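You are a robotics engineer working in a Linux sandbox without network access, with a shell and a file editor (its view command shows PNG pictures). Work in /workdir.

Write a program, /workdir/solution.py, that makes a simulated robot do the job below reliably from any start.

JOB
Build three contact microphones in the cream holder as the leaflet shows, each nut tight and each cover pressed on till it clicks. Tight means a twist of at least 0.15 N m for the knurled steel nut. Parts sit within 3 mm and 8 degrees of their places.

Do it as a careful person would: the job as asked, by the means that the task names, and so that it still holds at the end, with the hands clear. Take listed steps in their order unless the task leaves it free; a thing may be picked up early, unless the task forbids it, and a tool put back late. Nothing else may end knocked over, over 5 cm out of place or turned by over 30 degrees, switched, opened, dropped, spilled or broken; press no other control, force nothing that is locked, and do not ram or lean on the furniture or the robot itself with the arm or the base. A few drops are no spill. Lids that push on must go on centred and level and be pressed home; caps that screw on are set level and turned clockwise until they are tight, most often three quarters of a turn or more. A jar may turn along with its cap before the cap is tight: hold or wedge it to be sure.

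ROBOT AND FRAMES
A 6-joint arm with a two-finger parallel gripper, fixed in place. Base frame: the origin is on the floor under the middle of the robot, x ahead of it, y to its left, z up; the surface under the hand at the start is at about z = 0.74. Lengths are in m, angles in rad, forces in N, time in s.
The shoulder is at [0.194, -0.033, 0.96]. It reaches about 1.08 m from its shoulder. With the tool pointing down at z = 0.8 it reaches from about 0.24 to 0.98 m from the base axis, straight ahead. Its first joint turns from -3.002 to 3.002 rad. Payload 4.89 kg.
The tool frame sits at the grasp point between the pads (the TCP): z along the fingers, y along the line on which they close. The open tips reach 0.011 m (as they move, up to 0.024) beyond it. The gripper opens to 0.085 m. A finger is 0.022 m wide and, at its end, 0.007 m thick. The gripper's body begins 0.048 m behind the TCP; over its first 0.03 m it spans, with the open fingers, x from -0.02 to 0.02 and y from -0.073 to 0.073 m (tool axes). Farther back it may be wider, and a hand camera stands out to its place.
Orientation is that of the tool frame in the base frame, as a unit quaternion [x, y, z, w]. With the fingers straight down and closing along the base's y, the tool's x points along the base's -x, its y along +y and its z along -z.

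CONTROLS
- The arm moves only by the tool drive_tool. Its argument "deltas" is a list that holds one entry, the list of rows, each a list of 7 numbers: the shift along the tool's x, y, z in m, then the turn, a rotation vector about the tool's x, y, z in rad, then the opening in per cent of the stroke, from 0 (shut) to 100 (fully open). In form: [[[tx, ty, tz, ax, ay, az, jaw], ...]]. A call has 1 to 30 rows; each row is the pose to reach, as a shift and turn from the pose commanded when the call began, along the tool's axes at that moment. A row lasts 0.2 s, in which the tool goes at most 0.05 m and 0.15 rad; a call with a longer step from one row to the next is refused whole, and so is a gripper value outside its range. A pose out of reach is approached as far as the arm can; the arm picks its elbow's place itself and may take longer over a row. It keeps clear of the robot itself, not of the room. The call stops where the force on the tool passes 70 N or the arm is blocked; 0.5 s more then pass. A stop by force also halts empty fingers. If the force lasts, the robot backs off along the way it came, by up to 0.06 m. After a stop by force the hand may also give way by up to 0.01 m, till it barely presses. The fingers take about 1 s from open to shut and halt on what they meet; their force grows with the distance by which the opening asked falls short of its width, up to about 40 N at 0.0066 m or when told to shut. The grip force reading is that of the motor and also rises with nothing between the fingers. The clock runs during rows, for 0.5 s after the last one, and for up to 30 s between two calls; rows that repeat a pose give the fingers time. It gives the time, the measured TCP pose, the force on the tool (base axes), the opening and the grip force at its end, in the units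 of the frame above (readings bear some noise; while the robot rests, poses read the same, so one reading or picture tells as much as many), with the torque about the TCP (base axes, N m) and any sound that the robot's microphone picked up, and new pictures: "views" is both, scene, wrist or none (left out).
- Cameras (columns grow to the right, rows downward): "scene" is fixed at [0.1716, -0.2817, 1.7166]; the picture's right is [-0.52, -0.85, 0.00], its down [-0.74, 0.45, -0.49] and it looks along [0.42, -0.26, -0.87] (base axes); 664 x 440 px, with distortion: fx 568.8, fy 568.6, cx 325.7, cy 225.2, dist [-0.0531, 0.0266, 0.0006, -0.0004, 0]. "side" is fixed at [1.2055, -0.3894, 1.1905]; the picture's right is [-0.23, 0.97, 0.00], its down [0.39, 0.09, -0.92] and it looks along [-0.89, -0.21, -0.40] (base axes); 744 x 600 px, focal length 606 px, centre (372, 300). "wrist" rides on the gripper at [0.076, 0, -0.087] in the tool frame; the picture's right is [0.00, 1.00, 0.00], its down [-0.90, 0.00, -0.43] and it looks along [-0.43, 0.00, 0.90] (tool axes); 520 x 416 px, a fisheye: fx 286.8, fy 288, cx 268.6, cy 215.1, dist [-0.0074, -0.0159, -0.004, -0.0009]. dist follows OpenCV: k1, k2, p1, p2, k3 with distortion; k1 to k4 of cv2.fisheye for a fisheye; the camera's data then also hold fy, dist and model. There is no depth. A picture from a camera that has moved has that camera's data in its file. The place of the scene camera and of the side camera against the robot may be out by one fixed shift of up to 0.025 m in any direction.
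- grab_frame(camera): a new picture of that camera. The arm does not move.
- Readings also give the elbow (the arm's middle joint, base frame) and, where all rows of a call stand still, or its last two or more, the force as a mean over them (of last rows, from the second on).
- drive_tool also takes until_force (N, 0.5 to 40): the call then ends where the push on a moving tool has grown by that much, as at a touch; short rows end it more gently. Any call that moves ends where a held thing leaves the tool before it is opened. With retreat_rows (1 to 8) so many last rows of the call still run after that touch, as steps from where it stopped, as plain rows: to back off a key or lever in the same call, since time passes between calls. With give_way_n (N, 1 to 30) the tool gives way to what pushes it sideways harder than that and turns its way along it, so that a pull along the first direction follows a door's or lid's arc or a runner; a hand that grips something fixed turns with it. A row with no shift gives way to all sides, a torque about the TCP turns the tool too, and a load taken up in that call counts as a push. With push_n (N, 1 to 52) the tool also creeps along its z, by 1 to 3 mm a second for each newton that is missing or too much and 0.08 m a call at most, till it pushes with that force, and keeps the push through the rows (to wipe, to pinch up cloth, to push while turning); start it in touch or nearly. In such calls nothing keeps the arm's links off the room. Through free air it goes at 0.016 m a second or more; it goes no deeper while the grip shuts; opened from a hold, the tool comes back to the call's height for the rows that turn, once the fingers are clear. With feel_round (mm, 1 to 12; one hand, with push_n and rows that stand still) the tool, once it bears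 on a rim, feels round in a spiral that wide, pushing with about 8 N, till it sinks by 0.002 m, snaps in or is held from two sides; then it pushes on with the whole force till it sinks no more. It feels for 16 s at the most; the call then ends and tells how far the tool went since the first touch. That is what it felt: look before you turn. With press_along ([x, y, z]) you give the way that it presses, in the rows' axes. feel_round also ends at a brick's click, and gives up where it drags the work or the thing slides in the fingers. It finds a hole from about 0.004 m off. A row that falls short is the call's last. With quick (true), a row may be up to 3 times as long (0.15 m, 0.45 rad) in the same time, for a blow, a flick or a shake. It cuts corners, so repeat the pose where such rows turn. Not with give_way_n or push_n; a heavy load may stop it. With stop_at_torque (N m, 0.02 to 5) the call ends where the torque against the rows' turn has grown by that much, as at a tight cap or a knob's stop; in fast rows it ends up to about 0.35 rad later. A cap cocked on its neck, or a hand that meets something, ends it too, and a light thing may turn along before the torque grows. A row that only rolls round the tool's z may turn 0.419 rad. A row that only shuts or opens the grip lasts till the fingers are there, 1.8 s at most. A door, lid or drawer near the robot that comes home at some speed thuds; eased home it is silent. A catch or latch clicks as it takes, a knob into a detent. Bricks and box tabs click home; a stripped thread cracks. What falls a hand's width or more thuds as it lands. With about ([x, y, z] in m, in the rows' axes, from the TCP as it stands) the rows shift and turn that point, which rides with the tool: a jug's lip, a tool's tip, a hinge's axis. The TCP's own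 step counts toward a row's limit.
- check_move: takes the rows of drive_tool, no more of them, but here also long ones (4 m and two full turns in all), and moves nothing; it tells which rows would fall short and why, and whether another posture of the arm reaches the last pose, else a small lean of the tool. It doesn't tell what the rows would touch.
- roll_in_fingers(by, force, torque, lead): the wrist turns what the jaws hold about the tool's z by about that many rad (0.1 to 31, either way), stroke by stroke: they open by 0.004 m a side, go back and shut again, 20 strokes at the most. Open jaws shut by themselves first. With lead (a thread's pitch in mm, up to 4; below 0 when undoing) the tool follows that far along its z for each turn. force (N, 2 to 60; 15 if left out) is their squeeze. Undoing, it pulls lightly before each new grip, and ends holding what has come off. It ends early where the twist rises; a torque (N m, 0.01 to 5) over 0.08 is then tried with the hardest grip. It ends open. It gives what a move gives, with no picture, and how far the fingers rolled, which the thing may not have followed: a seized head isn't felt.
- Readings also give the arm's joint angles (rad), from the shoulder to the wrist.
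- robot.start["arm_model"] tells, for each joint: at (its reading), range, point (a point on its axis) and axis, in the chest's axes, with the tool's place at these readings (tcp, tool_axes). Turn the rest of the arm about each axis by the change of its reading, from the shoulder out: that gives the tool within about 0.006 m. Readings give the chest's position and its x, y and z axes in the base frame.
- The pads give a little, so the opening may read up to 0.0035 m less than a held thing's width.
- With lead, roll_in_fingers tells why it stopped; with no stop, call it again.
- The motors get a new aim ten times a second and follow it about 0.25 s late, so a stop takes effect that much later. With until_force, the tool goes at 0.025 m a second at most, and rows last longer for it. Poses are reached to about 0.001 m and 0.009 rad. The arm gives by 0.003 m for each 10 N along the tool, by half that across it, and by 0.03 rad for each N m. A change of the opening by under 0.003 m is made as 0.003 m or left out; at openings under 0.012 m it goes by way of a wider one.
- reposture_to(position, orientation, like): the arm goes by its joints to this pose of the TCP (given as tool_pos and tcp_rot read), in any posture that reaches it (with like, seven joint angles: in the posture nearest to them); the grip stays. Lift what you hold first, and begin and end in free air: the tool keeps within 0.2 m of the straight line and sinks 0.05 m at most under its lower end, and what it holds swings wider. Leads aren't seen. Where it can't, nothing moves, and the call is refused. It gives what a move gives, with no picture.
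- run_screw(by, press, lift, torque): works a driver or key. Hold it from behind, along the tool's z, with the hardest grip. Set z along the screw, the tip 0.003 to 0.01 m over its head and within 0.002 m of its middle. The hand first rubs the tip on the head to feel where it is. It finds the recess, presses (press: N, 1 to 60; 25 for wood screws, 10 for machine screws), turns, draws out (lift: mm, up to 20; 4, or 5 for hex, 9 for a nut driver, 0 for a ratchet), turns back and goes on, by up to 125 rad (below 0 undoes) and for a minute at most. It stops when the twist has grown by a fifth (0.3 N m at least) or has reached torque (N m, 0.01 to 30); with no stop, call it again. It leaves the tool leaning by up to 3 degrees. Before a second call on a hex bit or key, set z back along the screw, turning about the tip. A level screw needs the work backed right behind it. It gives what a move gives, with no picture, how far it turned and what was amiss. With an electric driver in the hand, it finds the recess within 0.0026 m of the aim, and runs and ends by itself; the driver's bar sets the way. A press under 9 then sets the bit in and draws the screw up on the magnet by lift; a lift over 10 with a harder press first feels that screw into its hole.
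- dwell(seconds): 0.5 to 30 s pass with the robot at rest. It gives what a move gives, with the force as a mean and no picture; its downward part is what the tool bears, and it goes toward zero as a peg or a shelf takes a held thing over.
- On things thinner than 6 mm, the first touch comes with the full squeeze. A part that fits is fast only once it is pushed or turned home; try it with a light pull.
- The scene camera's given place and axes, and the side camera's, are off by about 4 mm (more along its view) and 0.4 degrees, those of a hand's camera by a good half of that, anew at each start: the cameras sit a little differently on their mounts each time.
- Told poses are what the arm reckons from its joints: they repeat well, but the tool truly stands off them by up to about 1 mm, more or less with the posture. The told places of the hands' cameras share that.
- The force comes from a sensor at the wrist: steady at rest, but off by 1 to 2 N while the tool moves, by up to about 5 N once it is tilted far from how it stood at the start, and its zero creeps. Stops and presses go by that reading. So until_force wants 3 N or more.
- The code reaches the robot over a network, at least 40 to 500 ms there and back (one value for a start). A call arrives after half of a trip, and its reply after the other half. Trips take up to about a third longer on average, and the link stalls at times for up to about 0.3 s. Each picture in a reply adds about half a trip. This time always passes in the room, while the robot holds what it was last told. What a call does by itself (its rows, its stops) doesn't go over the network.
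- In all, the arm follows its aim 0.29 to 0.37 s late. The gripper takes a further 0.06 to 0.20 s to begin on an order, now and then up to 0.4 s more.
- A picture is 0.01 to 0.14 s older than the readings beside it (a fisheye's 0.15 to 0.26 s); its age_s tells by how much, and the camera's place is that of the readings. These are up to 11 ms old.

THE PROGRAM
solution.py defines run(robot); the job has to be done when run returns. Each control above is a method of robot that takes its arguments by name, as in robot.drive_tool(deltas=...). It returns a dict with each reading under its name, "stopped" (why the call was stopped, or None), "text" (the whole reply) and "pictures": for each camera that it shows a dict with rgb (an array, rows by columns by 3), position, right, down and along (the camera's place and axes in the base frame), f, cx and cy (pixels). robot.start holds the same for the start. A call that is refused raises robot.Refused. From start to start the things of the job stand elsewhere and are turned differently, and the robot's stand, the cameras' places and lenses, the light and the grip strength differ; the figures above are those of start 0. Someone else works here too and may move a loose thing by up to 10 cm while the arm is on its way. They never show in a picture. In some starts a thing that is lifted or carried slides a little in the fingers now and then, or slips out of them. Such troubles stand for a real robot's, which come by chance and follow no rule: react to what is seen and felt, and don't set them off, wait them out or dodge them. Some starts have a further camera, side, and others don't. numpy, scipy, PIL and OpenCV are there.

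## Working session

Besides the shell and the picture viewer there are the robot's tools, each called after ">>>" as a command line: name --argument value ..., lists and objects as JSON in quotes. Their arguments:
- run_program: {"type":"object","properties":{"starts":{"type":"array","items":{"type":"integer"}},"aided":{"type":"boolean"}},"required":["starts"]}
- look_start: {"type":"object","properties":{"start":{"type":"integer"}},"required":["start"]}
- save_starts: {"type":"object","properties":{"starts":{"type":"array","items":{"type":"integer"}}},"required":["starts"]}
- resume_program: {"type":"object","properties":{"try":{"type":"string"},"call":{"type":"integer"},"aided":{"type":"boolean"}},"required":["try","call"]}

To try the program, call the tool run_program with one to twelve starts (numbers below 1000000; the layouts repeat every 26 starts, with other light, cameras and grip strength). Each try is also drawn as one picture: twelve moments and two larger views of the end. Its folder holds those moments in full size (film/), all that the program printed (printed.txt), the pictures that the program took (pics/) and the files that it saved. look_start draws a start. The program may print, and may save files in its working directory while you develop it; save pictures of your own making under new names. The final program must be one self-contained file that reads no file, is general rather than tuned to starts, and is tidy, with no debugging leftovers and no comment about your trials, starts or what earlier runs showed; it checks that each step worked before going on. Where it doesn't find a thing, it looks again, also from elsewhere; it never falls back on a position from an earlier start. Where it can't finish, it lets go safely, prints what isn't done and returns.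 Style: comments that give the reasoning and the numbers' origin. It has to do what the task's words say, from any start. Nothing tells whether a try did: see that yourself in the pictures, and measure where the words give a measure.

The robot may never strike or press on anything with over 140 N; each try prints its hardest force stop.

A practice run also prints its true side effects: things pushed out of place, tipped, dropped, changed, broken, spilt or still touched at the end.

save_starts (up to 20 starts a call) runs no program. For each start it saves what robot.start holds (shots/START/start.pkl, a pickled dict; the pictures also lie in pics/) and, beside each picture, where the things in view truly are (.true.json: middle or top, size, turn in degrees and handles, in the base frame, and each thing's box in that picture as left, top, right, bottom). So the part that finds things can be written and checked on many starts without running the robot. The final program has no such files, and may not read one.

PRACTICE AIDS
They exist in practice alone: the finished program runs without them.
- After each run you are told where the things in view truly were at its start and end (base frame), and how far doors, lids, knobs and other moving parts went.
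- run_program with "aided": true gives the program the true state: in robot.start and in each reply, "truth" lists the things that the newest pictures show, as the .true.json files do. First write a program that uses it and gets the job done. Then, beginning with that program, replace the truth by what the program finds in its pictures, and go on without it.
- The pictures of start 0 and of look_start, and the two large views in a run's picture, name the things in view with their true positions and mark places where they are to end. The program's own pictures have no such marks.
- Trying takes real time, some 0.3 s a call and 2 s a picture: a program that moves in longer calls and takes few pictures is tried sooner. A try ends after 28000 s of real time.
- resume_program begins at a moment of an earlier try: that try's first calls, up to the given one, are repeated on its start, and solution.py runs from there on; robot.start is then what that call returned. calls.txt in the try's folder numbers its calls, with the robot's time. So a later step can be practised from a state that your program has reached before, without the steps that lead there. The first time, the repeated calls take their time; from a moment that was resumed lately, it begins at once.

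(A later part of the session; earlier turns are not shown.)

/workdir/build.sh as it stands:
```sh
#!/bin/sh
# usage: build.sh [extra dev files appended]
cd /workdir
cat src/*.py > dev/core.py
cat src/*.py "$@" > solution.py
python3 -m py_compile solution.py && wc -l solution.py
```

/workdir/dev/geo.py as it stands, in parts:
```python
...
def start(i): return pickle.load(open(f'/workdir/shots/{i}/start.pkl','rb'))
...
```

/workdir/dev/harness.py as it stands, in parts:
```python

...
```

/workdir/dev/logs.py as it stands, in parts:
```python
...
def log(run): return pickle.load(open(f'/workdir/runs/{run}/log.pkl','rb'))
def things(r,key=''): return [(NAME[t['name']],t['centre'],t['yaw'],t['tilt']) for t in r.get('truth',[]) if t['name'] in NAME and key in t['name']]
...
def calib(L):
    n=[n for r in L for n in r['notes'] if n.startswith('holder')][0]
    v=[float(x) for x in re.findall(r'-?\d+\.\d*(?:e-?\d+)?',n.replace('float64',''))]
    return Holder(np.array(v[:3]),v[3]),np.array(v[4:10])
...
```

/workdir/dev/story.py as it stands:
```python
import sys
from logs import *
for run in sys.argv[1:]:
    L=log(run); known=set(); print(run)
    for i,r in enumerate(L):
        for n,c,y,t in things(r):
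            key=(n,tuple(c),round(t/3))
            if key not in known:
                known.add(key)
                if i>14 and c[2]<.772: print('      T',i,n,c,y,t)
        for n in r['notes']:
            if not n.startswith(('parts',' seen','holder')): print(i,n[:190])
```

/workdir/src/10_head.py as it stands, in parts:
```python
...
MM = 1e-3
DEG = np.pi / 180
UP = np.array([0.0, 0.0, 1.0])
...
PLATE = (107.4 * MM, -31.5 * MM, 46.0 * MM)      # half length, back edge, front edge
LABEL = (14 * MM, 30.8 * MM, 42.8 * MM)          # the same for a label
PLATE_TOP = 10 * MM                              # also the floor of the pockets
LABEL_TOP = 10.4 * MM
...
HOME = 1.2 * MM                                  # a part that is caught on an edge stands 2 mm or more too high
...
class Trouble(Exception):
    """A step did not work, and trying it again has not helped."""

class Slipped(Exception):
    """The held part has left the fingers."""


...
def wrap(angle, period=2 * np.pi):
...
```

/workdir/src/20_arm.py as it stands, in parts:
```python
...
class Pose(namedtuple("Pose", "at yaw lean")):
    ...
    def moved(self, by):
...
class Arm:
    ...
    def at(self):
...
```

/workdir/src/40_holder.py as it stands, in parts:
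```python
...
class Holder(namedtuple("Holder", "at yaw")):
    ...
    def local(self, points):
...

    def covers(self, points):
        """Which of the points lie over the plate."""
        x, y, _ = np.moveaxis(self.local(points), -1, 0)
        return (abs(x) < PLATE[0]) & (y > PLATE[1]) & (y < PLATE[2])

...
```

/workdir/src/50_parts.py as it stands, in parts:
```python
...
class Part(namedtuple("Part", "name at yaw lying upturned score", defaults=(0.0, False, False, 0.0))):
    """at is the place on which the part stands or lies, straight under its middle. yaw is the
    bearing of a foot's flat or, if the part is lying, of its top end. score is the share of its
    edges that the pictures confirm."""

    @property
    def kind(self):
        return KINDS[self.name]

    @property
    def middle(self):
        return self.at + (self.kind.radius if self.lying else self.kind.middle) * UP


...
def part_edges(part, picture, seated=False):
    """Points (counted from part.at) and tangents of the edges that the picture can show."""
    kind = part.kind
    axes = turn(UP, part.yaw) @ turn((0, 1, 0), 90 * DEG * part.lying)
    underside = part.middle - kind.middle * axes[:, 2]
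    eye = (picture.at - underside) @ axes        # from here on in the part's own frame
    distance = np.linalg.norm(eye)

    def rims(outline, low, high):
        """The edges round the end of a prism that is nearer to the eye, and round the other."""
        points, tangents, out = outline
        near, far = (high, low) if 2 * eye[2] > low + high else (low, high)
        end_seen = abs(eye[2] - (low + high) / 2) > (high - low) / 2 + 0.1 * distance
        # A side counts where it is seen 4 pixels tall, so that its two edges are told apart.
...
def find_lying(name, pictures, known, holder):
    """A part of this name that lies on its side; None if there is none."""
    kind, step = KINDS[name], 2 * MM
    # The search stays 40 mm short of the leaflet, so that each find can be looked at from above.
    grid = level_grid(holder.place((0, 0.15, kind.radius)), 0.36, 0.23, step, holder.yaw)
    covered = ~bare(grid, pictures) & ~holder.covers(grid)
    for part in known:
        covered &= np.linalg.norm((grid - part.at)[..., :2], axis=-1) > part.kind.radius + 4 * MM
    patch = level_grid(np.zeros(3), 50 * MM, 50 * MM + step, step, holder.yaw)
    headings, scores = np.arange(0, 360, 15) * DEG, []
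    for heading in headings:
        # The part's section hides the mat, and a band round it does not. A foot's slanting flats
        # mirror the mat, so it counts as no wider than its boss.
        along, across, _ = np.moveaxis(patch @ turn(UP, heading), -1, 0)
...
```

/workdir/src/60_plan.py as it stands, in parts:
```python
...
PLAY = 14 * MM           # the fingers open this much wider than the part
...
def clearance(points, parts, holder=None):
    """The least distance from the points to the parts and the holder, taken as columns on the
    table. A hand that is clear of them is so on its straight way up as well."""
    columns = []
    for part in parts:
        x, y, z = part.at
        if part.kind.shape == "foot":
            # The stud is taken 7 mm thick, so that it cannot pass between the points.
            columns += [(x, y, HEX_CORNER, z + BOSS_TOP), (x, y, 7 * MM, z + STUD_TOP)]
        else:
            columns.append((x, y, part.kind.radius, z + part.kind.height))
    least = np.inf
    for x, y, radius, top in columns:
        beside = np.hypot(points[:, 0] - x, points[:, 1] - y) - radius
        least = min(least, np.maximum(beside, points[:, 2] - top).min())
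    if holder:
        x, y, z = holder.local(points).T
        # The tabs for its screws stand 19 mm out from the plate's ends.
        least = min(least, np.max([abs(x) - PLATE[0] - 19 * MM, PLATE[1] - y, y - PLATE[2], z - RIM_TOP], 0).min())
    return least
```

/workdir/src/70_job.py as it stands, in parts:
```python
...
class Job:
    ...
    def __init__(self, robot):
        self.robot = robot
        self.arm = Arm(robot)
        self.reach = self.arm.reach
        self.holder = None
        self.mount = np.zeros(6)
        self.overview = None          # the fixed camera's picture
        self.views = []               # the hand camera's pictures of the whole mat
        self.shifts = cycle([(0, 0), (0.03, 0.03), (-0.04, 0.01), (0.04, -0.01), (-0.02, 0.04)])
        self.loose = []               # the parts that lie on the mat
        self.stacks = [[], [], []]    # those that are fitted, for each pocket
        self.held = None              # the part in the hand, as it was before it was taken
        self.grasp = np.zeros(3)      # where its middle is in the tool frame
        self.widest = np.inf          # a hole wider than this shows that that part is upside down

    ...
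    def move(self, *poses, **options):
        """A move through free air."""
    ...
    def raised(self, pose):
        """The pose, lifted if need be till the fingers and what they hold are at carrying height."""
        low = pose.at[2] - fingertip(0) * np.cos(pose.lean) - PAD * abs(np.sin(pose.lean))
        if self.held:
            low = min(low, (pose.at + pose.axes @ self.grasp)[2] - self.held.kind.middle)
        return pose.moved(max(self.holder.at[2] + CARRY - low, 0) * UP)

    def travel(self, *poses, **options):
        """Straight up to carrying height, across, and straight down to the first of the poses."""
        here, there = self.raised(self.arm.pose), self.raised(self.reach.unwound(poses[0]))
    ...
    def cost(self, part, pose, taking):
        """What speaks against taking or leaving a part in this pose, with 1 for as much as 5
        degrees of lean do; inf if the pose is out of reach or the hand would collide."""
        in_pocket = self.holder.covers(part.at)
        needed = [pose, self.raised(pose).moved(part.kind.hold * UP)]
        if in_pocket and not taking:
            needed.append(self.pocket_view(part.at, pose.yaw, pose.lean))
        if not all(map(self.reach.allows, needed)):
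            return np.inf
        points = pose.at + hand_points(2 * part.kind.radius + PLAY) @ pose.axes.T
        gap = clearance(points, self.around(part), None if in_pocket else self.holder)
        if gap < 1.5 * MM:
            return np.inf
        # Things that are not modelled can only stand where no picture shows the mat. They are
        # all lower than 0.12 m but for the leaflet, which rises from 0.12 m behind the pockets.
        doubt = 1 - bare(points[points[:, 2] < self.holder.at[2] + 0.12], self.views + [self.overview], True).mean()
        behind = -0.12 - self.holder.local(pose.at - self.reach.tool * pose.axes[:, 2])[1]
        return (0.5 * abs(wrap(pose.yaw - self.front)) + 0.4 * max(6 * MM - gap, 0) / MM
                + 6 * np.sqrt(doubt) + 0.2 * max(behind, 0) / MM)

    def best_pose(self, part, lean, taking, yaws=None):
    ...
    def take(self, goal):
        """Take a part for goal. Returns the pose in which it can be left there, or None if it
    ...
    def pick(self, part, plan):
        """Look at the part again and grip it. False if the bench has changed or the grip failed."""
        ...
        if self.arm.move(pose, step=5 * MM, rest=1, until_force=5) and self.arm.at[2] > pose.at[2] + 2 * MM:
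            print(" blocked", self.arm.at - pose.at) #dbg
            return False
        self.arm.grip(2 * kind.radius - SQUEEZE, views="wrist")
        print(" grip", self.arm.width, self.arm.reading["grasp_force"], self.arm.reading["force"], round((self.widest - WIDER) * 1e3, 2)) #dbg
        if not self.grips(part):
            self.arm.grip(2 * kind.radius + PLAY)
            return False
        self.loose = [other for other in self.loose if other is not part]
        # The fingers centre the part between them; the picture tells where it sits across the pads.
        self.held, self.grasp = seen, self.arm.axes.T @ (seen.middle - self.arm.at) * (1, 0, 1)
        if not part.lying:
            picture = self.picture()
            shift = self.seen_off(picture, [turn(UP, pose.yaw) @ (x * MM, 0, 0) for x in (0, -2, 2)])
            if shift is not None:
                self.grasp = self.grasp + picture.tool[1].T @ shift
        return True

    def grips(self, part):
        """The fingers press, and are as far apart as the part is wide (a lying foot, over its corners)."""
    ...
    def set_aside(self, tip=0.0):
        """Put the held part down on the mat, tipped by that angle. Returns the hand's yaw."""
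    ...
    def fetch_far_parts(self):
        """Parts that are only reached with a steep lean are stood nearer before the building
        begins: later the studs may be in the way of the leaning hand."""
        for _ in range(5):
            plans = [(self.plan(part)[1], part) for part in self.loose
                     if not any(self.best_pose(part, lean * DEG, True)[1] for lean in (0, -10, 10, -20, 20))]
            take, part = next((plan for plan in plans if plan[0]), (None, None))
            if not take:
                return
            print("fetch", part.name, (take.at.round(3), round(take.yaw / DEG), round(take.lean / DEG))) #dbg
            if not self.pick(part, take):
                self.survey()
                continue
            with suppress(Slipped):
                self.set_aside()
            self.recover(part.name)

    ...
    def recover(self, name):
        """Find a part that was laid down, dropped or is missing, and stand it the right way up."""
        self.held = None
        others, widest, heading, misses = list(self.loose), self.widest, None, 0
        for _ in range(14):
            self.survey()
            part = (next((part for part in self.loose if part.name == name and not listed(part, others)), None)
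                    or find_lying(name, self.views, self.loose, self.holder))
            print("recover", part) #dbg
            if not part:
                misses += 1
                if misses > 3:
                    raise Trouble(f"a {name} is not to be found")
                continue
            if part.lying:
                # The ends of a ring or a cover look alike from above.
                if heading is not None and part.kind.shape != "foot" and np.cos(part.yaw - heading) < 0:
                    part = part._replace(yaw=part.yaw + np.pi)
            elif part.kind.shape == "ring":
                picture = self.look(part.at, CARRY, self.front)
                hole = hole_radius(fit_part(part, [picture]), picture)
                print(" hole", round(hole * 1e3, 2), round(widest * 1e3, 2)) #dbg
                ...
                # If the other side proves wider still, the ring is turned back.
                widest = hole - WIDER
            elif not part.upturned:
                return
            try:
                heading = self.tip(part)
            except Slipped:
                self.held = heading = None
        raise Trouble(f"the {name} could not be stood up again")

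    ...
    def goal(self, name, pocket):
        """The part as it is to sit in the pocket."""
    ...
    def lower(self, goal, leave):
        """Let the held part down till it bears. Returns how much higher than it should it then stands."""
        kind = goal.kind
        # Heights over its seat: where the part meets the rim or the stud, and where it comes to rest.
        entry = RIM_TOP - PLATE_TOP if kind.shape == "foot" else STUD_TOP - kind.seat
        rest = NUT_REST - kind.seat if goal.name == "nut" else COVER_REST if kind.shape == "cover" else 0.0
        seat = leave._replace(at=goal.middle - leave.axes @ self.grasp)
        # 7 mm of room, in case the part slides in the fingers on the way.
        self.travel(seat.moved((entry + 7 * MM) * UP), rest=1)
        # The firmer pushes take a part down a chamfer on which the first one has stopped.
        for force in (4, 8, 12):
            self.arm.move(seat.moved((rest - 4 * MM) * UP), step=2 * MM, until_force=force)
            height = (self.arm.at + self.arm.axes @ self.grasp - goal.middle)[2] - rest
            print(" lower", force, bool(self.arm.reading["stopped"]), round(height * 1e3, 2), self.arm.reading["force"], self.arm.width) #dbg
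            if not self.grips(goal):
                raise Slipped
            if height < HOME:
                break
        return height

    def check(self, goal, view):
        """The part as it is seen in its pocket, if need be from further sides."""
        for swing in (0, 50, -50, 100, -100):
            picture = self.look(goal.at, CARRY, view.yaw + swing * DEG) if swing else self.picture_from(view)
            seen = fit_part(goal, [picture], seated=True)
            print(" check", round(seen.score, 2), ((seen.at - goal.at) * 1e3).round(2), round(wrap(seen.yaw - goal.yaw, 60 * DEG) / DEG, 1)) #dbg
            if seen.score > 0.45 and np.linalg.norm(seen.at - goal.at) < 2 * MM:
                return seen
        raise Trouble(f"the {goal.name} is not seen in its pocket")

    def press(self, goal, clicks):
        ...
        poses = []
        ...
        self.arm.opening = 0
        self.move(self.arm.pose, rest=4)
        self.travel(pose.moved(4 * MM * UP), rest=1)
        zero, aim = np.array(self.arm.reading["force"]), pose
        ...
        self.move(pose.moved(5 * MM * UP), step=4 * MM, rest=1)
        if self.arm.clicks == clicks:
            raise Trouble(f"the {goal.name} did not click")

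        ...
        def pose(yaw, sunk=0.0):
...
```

```bash
cd /workdir && ./py dev/story.py 016_start21 016_start5 016_start12 | grep -v "^      T.* 85$\| grip \| lying \|^      T.* 15$\|^      T.* 165$\|aside" | sed 's/np.float64//g;s/array//g;s/Part(name=//;s/\([0-9]\.[0-9][0-9][0-9]\)[0-9]*/\1/g' | awk '/^      T/{k=$3 $4 $NF; if(k==last)next; last=k} {print}' | cut -c1-130
```

```text
016_start21
14 TEST foot [ 0.630 -0.585  0.739] ((0.343), 1)
14 tip foot False (([ 0.622, -0.595,  0.771]), 51, -50) 85
15  look 0.78 [0.1 0.5 0. ] []
      T 22 foot [0.402, -0.599, 0.758] -60.0 90
      T 23 foot [0.404, -0.602, 0.756] -150.0 90
28 recover 'foot', at=([ 0.392, -0.608,  0.739]), yaw=(0.516), lying=True, upturned=False, score=(0.622))
28 tip foot True (([ 0.403, -0.603,  0.772]), 30, 35) -75
29  look 0.78 [-0.2  0.3  0. ] []
      T 36 foot [0.566, -0.603, 0.764] 30.0 0
42 recover 'foot', at=([ 0.565, -0.602,  0.739]), yaw=(0.512), lying=False, upturned=False, score=(0.808))
42 DONE foot 15
42 TEST blue cover [ 0.286 -0.635  0.739] ((0.446), 0)
42 tip blue cover False (([ 0.289, -0.647,  0.775]), 105, -50) 85
43  look 1.0 [-0.   0.4  0. ] []
      T 48 blue cover [0.358, -0.63, 0.758] 147.0 86
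      T 50 blue cover [0.361, -0.631, 0.757] 149.0 90
56 recover 'blue cover', at=([ 0.358, -0.629,  0.739]), yaw=(1.041), lying=True, upturned=False, score=(0.912))
56 tip blue cover True (([ 0.364, -0.62 ,  0.772]), 60, 35) -75
57  look 0.83 [-0.9 -1.2  0. ] []
      T 64 blue cover [0.59, -0.665, 0.759] 76.0 0
70 recover 'blue cover', at=([ 0.590, -0.665 ,  0.739]), yaw=(0.0), lying=False, upturned=False, score=(0.932))
70 DONE blue cover 15
70 TEST yellow cover [ 0.489 -0.620  0.739] ((1.958), 0)
70 tip yellow cover False (([ 0.479, -0.626,  0.775]), 390, -50) 85
71  look 0.98 [-0.2  0.5  0. ] []
      T 76 yellow cover [0.328, -0.631, 0.758] -179.0 86
      T 78 yellow cover [0.332, -0.631, 0.757] 179.0 90
84 recover 'yellow cover', at=([ 0.331, -0.631,  0.739]), yaw=(1.569), lying=True, upturned=False, score=(0.851))
84 tip yellow cover True (([ 0.332, -0.62 ,  0.772]), 90, 35) -75
85  look 0.72 [ 0.1 -1.5  0. ] []
      T 90 yellow cover [0.478, -0.631, 0.762] 150.0 14
      T 92 yellow cover [0.474, -0.633, 0.759] 151.0 0
98 recover 'yellow cover', at=([ 0.474, -0.632,  0.739]), yaw=(0.0), lying=False, upturned=False, score=(0.976))
98 DONE yellow cover 15
98 TEST piezo washer [ 0.342 -0.564  0.739] ((0.130), 1)
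98 tip piezo washer False (([ 0.345, -0.577,  0.765]), 105, -50) 85
99  look 1.0 [0.2 0.2 0. ] []
      T 106 piezo washer [0.33, -0.629, 0.751] 0.0 90
112 recover 'piezo washer', at=([ 0.330, -0.629,  0.739]), yaw=(1.592), lying=True, upturned=False, score=(0.824))
112 tip piezo washer True (([ 0.33 , -0.618,  0.767]), 91, 35) -75
113  look 0.94 [-0.   0.3  0. ] []
      T 120 piezo washer [0.385, -0.604, 0.744] -133.0 0
126 recover 'piezo washer', at=([ 0.385 , -0.603,  0.739]), yaw=(0.0), lying=False, upturned=False, score=(1.0))
127  hole 3.34 3.52
127 DONE piezo washer 15
127 TEST brass weight [ 0.371 -0.691  0.739] ((2.421), 0)
127 tip brass weight False (([ 0.363, -0.7  ,  0.765]), 405, -50) 85
128  look 0.96 [0.1 0.4 0. ] []
      T 133 brass weight [0.358, -0.63, 0.752] -34.0 86
      T 135 brass weight [0.359, -0.63, 0.751] -30.0 90
141 recover 'brass weight', at=([ 0.359, -0.630,  0.739]), yaw=(1.058), lying=True, upturned=False, score=(0.886))
141 tip brass weight True (([ 0.365, -0.62 ,  0.767]), 61, 35) -75
142  look 0.88 [-0.1 -0.1  0. ] []
      T 149 brass weight [0.327, -0.661, 0.745] -36.0 0
155 recover 'brass weight', at=([ 0.327, -0.661,  0.739]), yaw=(0.0), lying=False, upturned=False, score=(0.909))
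156  hole 3.35 3.63
156 DONE brass weight 15
156 TEST purple weight [ 0.294 -0.695  0.739] ((1.221), 0)
156 tip purple weight False (([ 0.307, -0.693,  0.765]), 195, -50) 85
157  look 1.0 [-0.6 -0.1  0. ] []
      T 165 purple weight [0.326, -0.6, 0.751] -1.0 90
171 recover 'purple weight', at=([ 0.326, -0.600,  0.739]), yaw=(1.568), lying=True, upturned=False, score=(0.941))
171 tip purple weight True (([ 0.326, -0.589,  0.767]), 90, 35) -75
172  look 0.98 [-0.2 -0.5  0. ] []
      T 179 purple weight [0.536, -0.691, 0.745] -34.0 0
185 recover 'purple weight', at=([ 0.536, -0.691 ,  0.739]), yaw=(0.0), lying=False, upturned=False, score=(0.992))
186  hole 3.32 3.57
186 DONE purple weight 15
016_start5
14 TEST foot [ 0.449 -0.680  0.740] ((1.182), 0)
14 tip foot False (([ 0.437, -0.679,  0.772]), 357, -50) 85
15  look 0.88 [0.7 0.1 0. ] []
      T 23 foot [0.343, -0.628, 0.758] 59.0 90
      T 24 foot [0.341, -0.632, 0.756] 59.0 90
29 recover 'foot', at=([ 0.350, -0.638,  0.740]), yaw=(2.582), lying=True, upturned=False, score=(0.611))
29 tip foot True (([ 0.341, -0.632,  0.773]), 148, 35) -75
30  look 0.86 [-0.1  0.2  0. ] []
      T 37 foot [0.418, -0.632, 0.764] 30.0 0
43 recover 'foot', at=([ 0.417 , -0.631,  0.740]), yaw=(0.525), lying=False, upturned=False, score=(0.790))
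43 DONE foot 15
43 TEST blue cover [ 0.112 -0.573  0.740] ((0.990), 0)
43 tip blue cover False (([ 0.122, -0.582,  0.776]), 135, -50) 85
44  look 0.96 [-0.4 -0.3  0. ] []
      T 47 blue cover [0.113, -0.574, 0.759] -136.0 0
      T 52 blue cover [0.295, -0.595, 0.756] 120.0 90
58 recover 'blue cover', at=([ 0.292, -0.593,  0.740]), yaw=(0.530), lying=True, upturned=False, score=(0.919))
58 tip blue cover True (([ 0.303, -0.587,  0.773]), 30, 35) -75
59  look 0.92 [-1.  -0.7  0. ] []
      T 64 blue cover [0.267, -0.631, 0.762] 90.0 14
      T 66 blue cover [0.262, -0.634, 0.759] 90.0 0
72 recover 'blue cover', at=([ 0.260, -0.633,  0.740]), yaw=(0.0), lying=False, upturned=False, score=(0.925))
72 DONE blue cover 15
72 TEST yellow cover [ 0.317 -0.699   0.740] ((1.319), 0)
72 tip yellow cover False (([ 0.327, -0.69 ,  0.776]), 225, -50) 85
74  look 0.96 [ 0.5 -0.2  0. ] []
      T 80 yellow cover [0.328, -0.601, 0.758] 120.0 86
      T 82 yellow cover [0.327, -0.6, 0.757] 120.0 90
88 recover 'yellow cover', at=([ 0.325, -0.600,  0.740]), yaw=(0.513), lying=True, upturned=False, score=(0.892))
88 tip yellow cover True (([ 0.335, -0.595,  0.773]), 29, 35) -75
89  look 0.75 [-0.9 -0.5  0. ] []
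      T 95 yellow cover [0.357, -0.631, 0.762] -95.0 14
      T 97 yellow cover [0.363, -0.631, 0.759] -97.0 0
103 recover 'yellow cover', at=([ 0.362 , -0.630,  0.740]), yaw=(0.0), lying=False, upturned=False, score=(0.939))
103 DONE yellow cover 15
103 TEST piezo washer [ 0.537 -0.719  0.740] ((0.916), 2)
103 tip piezo washer False (([ 0.525, -0.716,  0.766]), 345, -50) 85
104  look 1.0 [0.5 0.3 0. ] []
      T 111 piezo washer [0.477, -0.717, 0.751] 120.0 90
117 recover 'piezo washer', at=([ 0.475, -0.717 ,  0.740]), yaw=(0.530), lying=True, upturned=False, score=(0.811))
117 tip piezo washer True (([ 0.486, -0.711,  0.769]), 30, 35) -75
118  look 1.0 [ 0.6 -0.1  0. ] []
      T 125 piezo washer [0.477, -0.664, 0.744] 79.0 0
131 recover 'piezo washer', at=([ 0.475, -0.664 ,  0.740]), yaw=(0.0), lying=False, upturned=False, score=(1.0))
132  hole 3.44 3.58
132 DONE piezo washer 15
132 TEST brass weight [ 0.373 -0.684   0.740] ((2.956), 0)
132 tip brass weight False (([ 0.362, -0.691,  0.766]), 390, -50) 85
133  look 1.0 [0.6 0.5 0. ] []
      T 140 brass weight [0.48, -0.724, 0.751] -60.0 90
146 recover 'brass weight', at=([ 0.478, -0.723,  0.740]), yaw=(0.523), lying=True, upturned=False, score=(0.909))
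146 tip brass weight True (([ 0.488, -0.717,  0.769]), 30, 35) -75
147  look 0.94 [ 0.3 -0.5  0. ] []
      T 154 brass weight [0.477, -0.721, 0.745] -132.0 0
160 recover 'brass weight', at=([ 0.476, -0.721,  0.740]), yaw=(0.0), lying=False, upturned=False, score=(0.978))
161  hole 3.46 3.7
161 DONE brass weight 15
161 TEST purple weight [ 0.536 -0.554  0.740] ((3.538), 0)
161 tip purple weight False (([ 0.549, -0.555,  0.766]), 180, -50) 85
162  look 1.0 [ 0.  -0.3  0. ] []
164  blocked [ 0.000 -0.000  0.023]
170 recover 'purple weight', at=([ 0.192, -0.797,  0.740]), yaw=(3.120), lying=True, upturned=False, score=(0.531))
170 TROUBLE the fallen purple weight is out of reach
016_start12
14 TEST foot [ 0.630 -0.598  0.739] ((0.922), 0)
14 tip foot False (([ 0.618, -0.599,  0.771]), 360, -50) 85
15  look 0.91 [ 0.4 -0.1  0. ] []
      T 18 foot [0.631, -0.6, 0.764] 90.0 0
      T 22 foot [0.501, -0.531, 0.756] 120.0 90
28 recover 'foot', at=([ 0.49  , -0.536,  0.739]), yaw=(0.497), lying=True, upturned=False, score=(0.620))
28 tip foot True (([ 0.5  , -0.531,  0.771]), 29, 35) -75
29  look 0.74 [-0.9 -0.7  0. ] []
      T 36 foot [0.577, -0.622, 0.764] 180.0 0
42 recover 'foot', at=([ 0.577, -0.621,  0.739]), yaw=(1.043), lying=False, upturned=False, score=(0.836))
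42 DONE foot 15
42 TEST blue cover [ 0.178 -0.417  0.739] ((2.850), 0)
42 tip blue cover False (([ 0.187, -0.426,  0.775]), 135, -50) 85
43  look 0.96 [0.  0.4 0. ] []
      T 51 blue cover [0.456, -0.498, 0.757] 121.0 90
57 recover 'blue cover', at=([ 0.456, -0.498 ,  0.739]), yaw=(0.529), lying=True, upturned=False, score=(0.869))
57 tip blue cover True (([ 0.466, -0.492,  0.772]), 30, 35) -75
58  look 0.85 [-1.5 -0.7  0. ] []
      T 63 blue cover [0.517, -0.501, 0.762] 75.0 14
      T 65 blue cover [0.509, -0.51, 0.759] 76.0 0
71 recover 'blue cover', at=([ 0.509, -0.509,  0.739]), yaw=(0.0), lying=False, upturned=False, score=(0.943))
71 DONE blue cover 15
71 TEST yellow cover [ 0.211 -0.573  0.739] ((2.389), 0)
71 tip yellow cover False (([ 0.215, -0.586,  0.775]), 105, -50) 85
72  look 0.94 [0.1 0.1 0. ] []
      T 79 yellow cover [0.427, -0.501, 0.757] -120.0 90
85 recover 'yellow cover', at=([ 0.427, -0.501,  0.739]), yaw=(2.621), lying=True, upturned=False, score=(0.881))
85 tip yellow cover True (([ 0.418, -0.495,  0.772]), 150, 35) -75
86  look 0.79 [ 1.7 -0.7  0. ] []
      T 93 yellow cover [0.487, -0.597, 0.759] 154.0 0
99 recover 'yellow cover', at=([ 0.487, -0.596,  0.739]), yaw=(0.0), lying=False, upturned=False, score=(0.979))
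99 DONE yellow cover 15
99 TEST piezo washer [ 0.568  -0.457  0.739] ((1.187), 1)
99 tip piezo washer False (([ 0.571, -0.47 ,  0.765]), 105, -50) 85
100  look 1.0 [0.1 0.4 0. ] []
      T 105 piezo washer [0.427, -0.501, 0.752] 116.0 88
      T 107 piezo washer [0.426, -0.496, 0.751] 119.0 90
113 recover 'piezo washer', at=([ 0.425, -0.495,  0.739]), yaw=(0.498), lying=True, upturned=False, score=(0.903))
113 tip piezo washer True (([ 0.436, -0.49 ,  0.767]), 29, 35) -75
114  look 0.96 [-0.4 -0.4  0. ] []
      T 122 piezo washer [0.397, -0.502, 0.744] 123.0 0
128 recover 'piezo washer', at=([ 0.397 , -0.501,  0.739]), yaw=(0.0), lying=False, upturned=False, score=(1.0))
129  hole 3.45 3.57
129 DONE piezo washer 15
129 TEST brass weight [ 0.244 -0.644  0.739] ((2.603), 0)
129 tip brass weight False (([ 0.254, -0.654,  0.765]), 135, -50) 85
130  look 1.0 [-0.1  0.5  0. ] []
      T 133 brass weight [0.244, -0.644, 0.745] 158.0 0
      T 137 brass weight [0.575, -0.502, 0.751] -90.0 90
143 recover 'brass weight', at=([ 0.575, -0.501,  0.739]), yaw=(0.011), lying=True, upturned=False, score=(0.861))
143 tip brass weight True (([ 0.589, -0.501,  0.766]), 181, -40) 75
144  look 0.9 [0.1 0.  0. ] []
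      T 148 brass weight [0.602, -0.508, 0.745] -167.0 0
154 recover 'brass weight', at=([ 0.601, -0.507,  0.739]), yaw=(0.0), lying=False, upturned=False, score=(0.986))
155  hole 3.48 3.63
155 DONE brass weight 15
155 TEST purple weight [ 0.351 -0.619  0.739] ((1.371), 0)
155 tip purple weight False (([ 0.361, -0.61 ,  0.765]), 225, -50) 85
157  look 1.0 [-0.1 -0.4  0. ] []
      T 160 purple weight [0.352, -0.62, 0.745] 167.0 0
      T 165 purple weight [0.578, -0.47, 0.751] 0.0 90
171 recover 'purple weight', at=([ 0.578, -0.469,  0.739]), yaw=(1.553), lying=True, upturned=False, score=(0.953))
171 tip purple weight True (([ 0.579, -0.458,  0.767]), 89, 35) -75
172  look 1.0 [ 0.3 -0.4  0. ] []
      T 180 purple weight [0.578, -0.561, 0.745] 125.0 0
186 recover 'purple weight', at=([ 0.578 , -0.560,  0.739]), yaw=(0.0), lying=False, upturned=False, score=(1.0))
187  hole 3.43 3.66
187 DONE purple weight 15
```

```bash
cd /workdir && python3 - <<'E'
def sub(f,a,b):
    s=open(f).read(); assert s.count(a)==1,(f,a,s.count(a)); open(f,'w').write(s.replace(a,b))
H='src/10_head.py';Q='src/50_parts.py';J='src/70_job.py'
sub(H,'class Slipped(Exception):','class Slipped(Trouble):')
sub(H,'''PLATE_TOP = 10''','''TAB = 19 * MM                                    # the tabs for its screws stand out from the ends
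PLATE_TOP = 10''')
sub('src/40_holder.py','''    def covers(self, points):
        """Which of the points lie over the plate."""
        x, y, _ = np.moveaxis(self.local(points), -1, 0)
        return (abs(x) < PLATE[0]) &''','''    def covers(self, points, beyond=0.0):
        """Which of the points lie over the plate, or so far beyond its ends."""
        x, y, _ = np.moveaxis(self.local(points), -1, 0)
        return (abs(x) < PLATE[0] + beyond) &''')
sub(Q,'~holder.covers(grid)','~holder.covers(grid, TAB + 3 * MM)')
sub('src/60_plan.py','''        # The tabs for its screws stand 19 mm out from the plate's ends.
''','')
sub('src/60_plan.py','PLATE[0] - 19 * MM','PLATE[0] - TAB')
sub(J,'''        self.held = None              #''','''        self.failed = []              # the poses in which a grip has failed since the last good one
        self.held = None              #''')
sub(J,'''        return (0.5 * abs(wrap(pose.yaw - self.front)) + 0.4 * max(6 * MM - gap, 0) / MM
                + 6 * np.sqrt(doubt) + 0.2 * max(behind, 0) / MM)
''','''        failures = sum(np.linalg.norm(pose.at - other.at) < 25 * MM and abs(wrap(pose.yaw - other.yaw)) < 50 * DEG
                       for other in self.failed)
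        return (0.5 * abs(wrap(pose.yaw - self.front)) + 0.4 * max(6 * MM - gap, 0) / MM
                + 8 * np.sqrt(doubt) + 0.2 * max(behind, 0) / MM + 4 * failures)
''')
sub(J,'''        kind = part.kind
        self.arm.opening = 2 * kind.radius + PLAY
''','''        kind = part.kind
        self.failed.append(plan)
        self.arm.opening = 2 * kind.radius + PLAY
''')
sub(J,'''        self.loose = [other for other in self.loose if other is not part]
''','''        self.loose, self.failed = [other for other in self.loose if other is not part], []
''')
sub(J,'''        others, widest, heading, misses = list(self.loose), self.widest, None, 0
''','''        others, widest, heading = list(self.loose), self.widest, None
''')
sub(J,'''                misses += 1
                if misses > 3:
                    raise Trouble(f"a {name} is not to be found")
''','')
sub(J,'''raise Trouble(f"the {name} could not be stood up again")''','''raise Trouble(f"a {name} could not be found or stood up again")''')
sub(J,'''        if not take:
            raise Trouble(f"the fallen {part.name} is out of reach")
        print("tip", part.name, part.lying, (take.at.round(3), round(take.yaw / DEG), round(take.lean / DEG)), round(tip / DEG)) #dbg
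        if not self.pick(part, take):
''','''        print("tip", part.name, part.lying, take and (take.at.round(3), round(take.yaw / DEG), round(take.lean / DEG)), round(tip / DEG)) #dbg
        if not take or not self.pick(part, take):
''')
s=open(J).read()
a=s.index('        # 7 mm of room, in case'); b=s.index('    def check(self')
s=s[:a]+'''
        def height():
            return (self.arm.at + self.arm.axes @ self.grasp - goal.middle)[2] - rest

        # 7 mm of room, in case the part slides in the fingers on the way.
        self.travel(seat.moved((entry + 7 * MM) * UP), rest=2)
        zero = self.arm.force
        self.arm.move(seat.moved((rest - 4 * MM) * UP), step=2 * MM, until_force=4)
        print(" lower", bool(self.arm.reading["stopped"]), round(height() * 1e3, 2), self.arm.reading["force"], self.arm.width) #dbg
        # 10 N take a part down a chamfer, and do not yet push it up through the pads.
        self.push(zero, 10, lambda: height() < HOME)
        if not self.grips(goal):
            raise Slipped
        return height()

    def push(self, zero, most, done):
        """Push down by steps, till done() or till the force has grown from zero by most."""
        aim = start = self.arm.pose
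        while not done() and (force := self.arm.force - zero)[2] < most:
            # The arm gives 0.3 mm a newton along the tool, so a step adds 8 N at most. It gives
            # half as much across: yielding by that lets a chamfer lead the part.
            aim = aim.moved(force * (0.15 * MM, 0.15 * MM, 0) - 2.5 * MM * UP)
            self.arm.move(aim, step=1.5 * MM, rest=2)
            print(" push", (self.arm.force - zero).round(1), ((self.arm.at - start.at) * 1e3).round(1), self.arm.clicks) #dbg
        if aim is not start:
            self.arm.move(aim.moved((self.arm.at - aim.at) * UP), step=3 * MM, rest=1)

'''+s[b:]
a=s.index('        self.travel(pose.moved(4 * MM * UP), rest=1)'); b=s.index('        if self.arm.clicks == clicks:\n            raise')
s=s[:a]+'''        self.travel(pose.moved(3 * MM * UP), rest=2)
        # The job says that such fits take 45 N at most.
        self.push(self.arm.force, 55, lambda: self.arm.clicks > clicks or self.arm.at[2] < pose.at[2] - 6 * MM)
        self.move(pose.moved(5 * MM * UP), step=4 * MM, rest=1)
'''+s[b:]
s=s.replace('''        try:
            if self.held:
                self.set_aside()
        except (Trouble, Slipped):
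            pass
''','''        if self.held:
            with suppress(Trouble):
                self.set_aside()
''')
open(J,'w').write(s)
sub('src/20_arm.py','''    @property
    def width(self):''','''    @property
    def force(self):
        return np.array(self.reading["force"])

    @property
    def width(self):''')
E
./py dev/plantest.py 2>&1 | cut -c1-220; ./build.sh dev/harness.py
```

```text
0 10s [51. 90.] 70 123 -64/5 90>75 90 60/5>105 75>75 60 90/5>105 105>60 90 -135/5>105 90>75 90 75/5>105 [(0, 285, -50)]
1 9s [22. 37.] 121 110 70/20 90>75 75 150>105 15>75 165 90>105 90>60 150 15>105 90/-5>75 105 90>105 [(0, 275, -60)]
2 10s [36. 71.] 122 83 89/5>150 105 135 -90/5>120 90/-5 90 15/5>120 90 -105 15/5>105 180/-5 120 75/5>120 [(0, 275, -55)]
3 6s [36. 27.] 78 88/10 120/15 90>75 30/5>120 150/-10>-45 120/30>RELAY -75/5>120 60/15>105 90>60 -0/10 15/15>105 90>75 90/-5>-90 165/15>105 [(16, 175, 75)]
4 9s [15. 71.] 89 -97 96 90>75 90 -30>105 90>75 90 105>105 90>60 150 30>105 75>60 15 -0>120 [(0, 275, -60)]
5 10s [12. 54.] 116 101 136 90 15 90>105 -0 90 45>105 30 90>75 105 -0/5>75 90>75 90>105 [(0, 270, -65)]
6 11s [15. 26.] 123>30 27 -176 90>75 90>75 -0>105 60>75 -0>75 -0>105 150 90 90>105 90/-5>75 90 105>120 [(0, 280, -55)]
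7 6s [20. 66.] 35 137/5 130/20 90>75 30/5 -180/10>105 90>75 90/5 90/10>105 90>75 105/5 -135/10>105 30>75 90/5 15/10>105 [(8, 185, 55)]
8 10s [30. 87.] -162 121 85 90>60 15 90/-5>105 90>60 150 90>105 90>60 150 15>105 90>60 90 -0>120 [(0, 280, -50)]
9 9s [15. 30.] 91>30 103 37 90>45 90 90>120 75>60 105 15>120 -90>60 -90 105>105 15>60 135 105>120 [(0, 285, -50)]
10 6s [25. 51.] -22 151/10 -43/-40>RELAY 90 90/5>120 90/15>105 -75>75 90/5>120 90/15>105 90>105 90/5>120 60/15 90>75 30/5>120 0/15>105 [(16, 175, 75)]
11 9s [43. 23.] 140 61 56 90 90 135/5 90 90 30 90 105 -0 -0 90 30 [(0, 285, -50)]
12 10s [ 36. 106.] 83>30 120 2>150 -120>45 30 90>135 60>45 90 30>120 90>45 75 90>120 75>45 0>75 90/-5>120 [(0, 280, -55)]
13 9s [42. 42.] 114 82 101/15>30 90>75 90 -90/5>120 90>75 150 30/5>105 90>75 30 -30/5>120 0/5>75 105 0/5>120 [(0, 275, -55)]
{'name': 'microphone leaflet', 'centre': [0.442, -0.997, 0.873], 'size': [0.42, 0.193, 0.265], 'yaw': 165.0, 'tilt': 0, 'foot_top_z': [0.74, 1.005]}
1493 solution.py
```

```bash
cd /workdir && python3 - <<'E'
J='src/70_job.py'
s=open(J).read()
a=s.index('        aim = start = self.arm.pose'); b=s.index('    def check(self')
s=s[:a]+'''        aim = start = self.arm.pose
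        for _ in range(24):
            force = self.arm.force - zero
            if done() or force[2] > most:
                break
            # The arm gives 0.3 mm a newton along the tool, so a step adds 8 N at most. It gives
            # half as much across: yielding by that lets a chamfer lead the part.
            aim = aim.moved(force * (0.15 * MM, 0.15 * MM, 0) - 2.5 * MM * UP)
            if self.arm.move(aim, step=1.5 * MM, rest=2):
                break
            print(" push", (self.arm.force - zero).round(1), ((self.arm.at - start.at) * 1e3).round(1), self.arm.clicks) #dbg
        # Take the load off, or the fingers would spring down as they open.
        if aim is not start:
            self.arm.move(aim.moved((self.arm.at - aim.at) * UP), step=3 * MM, rest=1)

'''+s[b:]
open(J,'w').write(s)
E
./build.sh dev/harness.py
cat > dev/summary.py <<'E'
# compact view of a run: unusual events and final truth of all parts
import sys,glob
from logs import *
for a in sys.argv[1:]:
  for path in sorted(glob.glob(f'/workdir/runs/{a}*'),key=lambda s:int(s.split('start')[1])):
    run=path.split('/')[-1]; L=log(run); notes=[(i,n) for i,r in enumerate(L) for n in r['notes']]
    num=lambda n:[float(x) for x in re.findall(r'-?\d+\.\d*',n)]
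    sc=lambda k:[num(n)[0] for _,n in notes if n.startswith(k)] or [0]
    low=[num(n)[0] for _,n in notes if n.startswith(' lower')]
    tw=[num(n)[-1] for _,n in notes if n.startswith(' twist')]
    turns=[num(notes[k-1][1])[0] for k,(_,n) in enumerate(notes) if n.startswith(' twist')]
    snap=[num(n)[2] for k,(_,n) in enumerate(notes) if n.startswith(' push') and notes[k+1][1].startswith(' check') and num(n)[2]>3]
    print(run,notes[-1][1][:90],f"t={L[-1]['clock']:.0f} min look {min(sc(' look'))} seen {min(sc(' seen'))} check {min(sc(' check'))}",'caught',[round(x,1) for x in low if abs(x)>1.2],'tw',tw,turns,'push',snap)
    ev=[f"{i}:{n.strip()[:48]}" for i,n in notes if n.startswith((' again',' slide',' blocked','tip','fetch',' hole','SOUND','CRASH')) or (n.startswith('parts') and i>14)]
    if ev: print('    ',' | '.join(re.sub(r'\(array.*|\[.*','',e) for e in ev))
    tilt={}
    for r in L:
        for n,c,y,t in things(r):
            if c[2]>.772 and abs(c[1]-calib(L)[0].at[1])<.004 and c[2]<.797: tilt[n,round(c[0]/.03)]=t
    bad={k:t for k,t in tilt.items() if t>3}
    if bad: print('     TILT',bad)
E
```

```text
1498 solution.py
```

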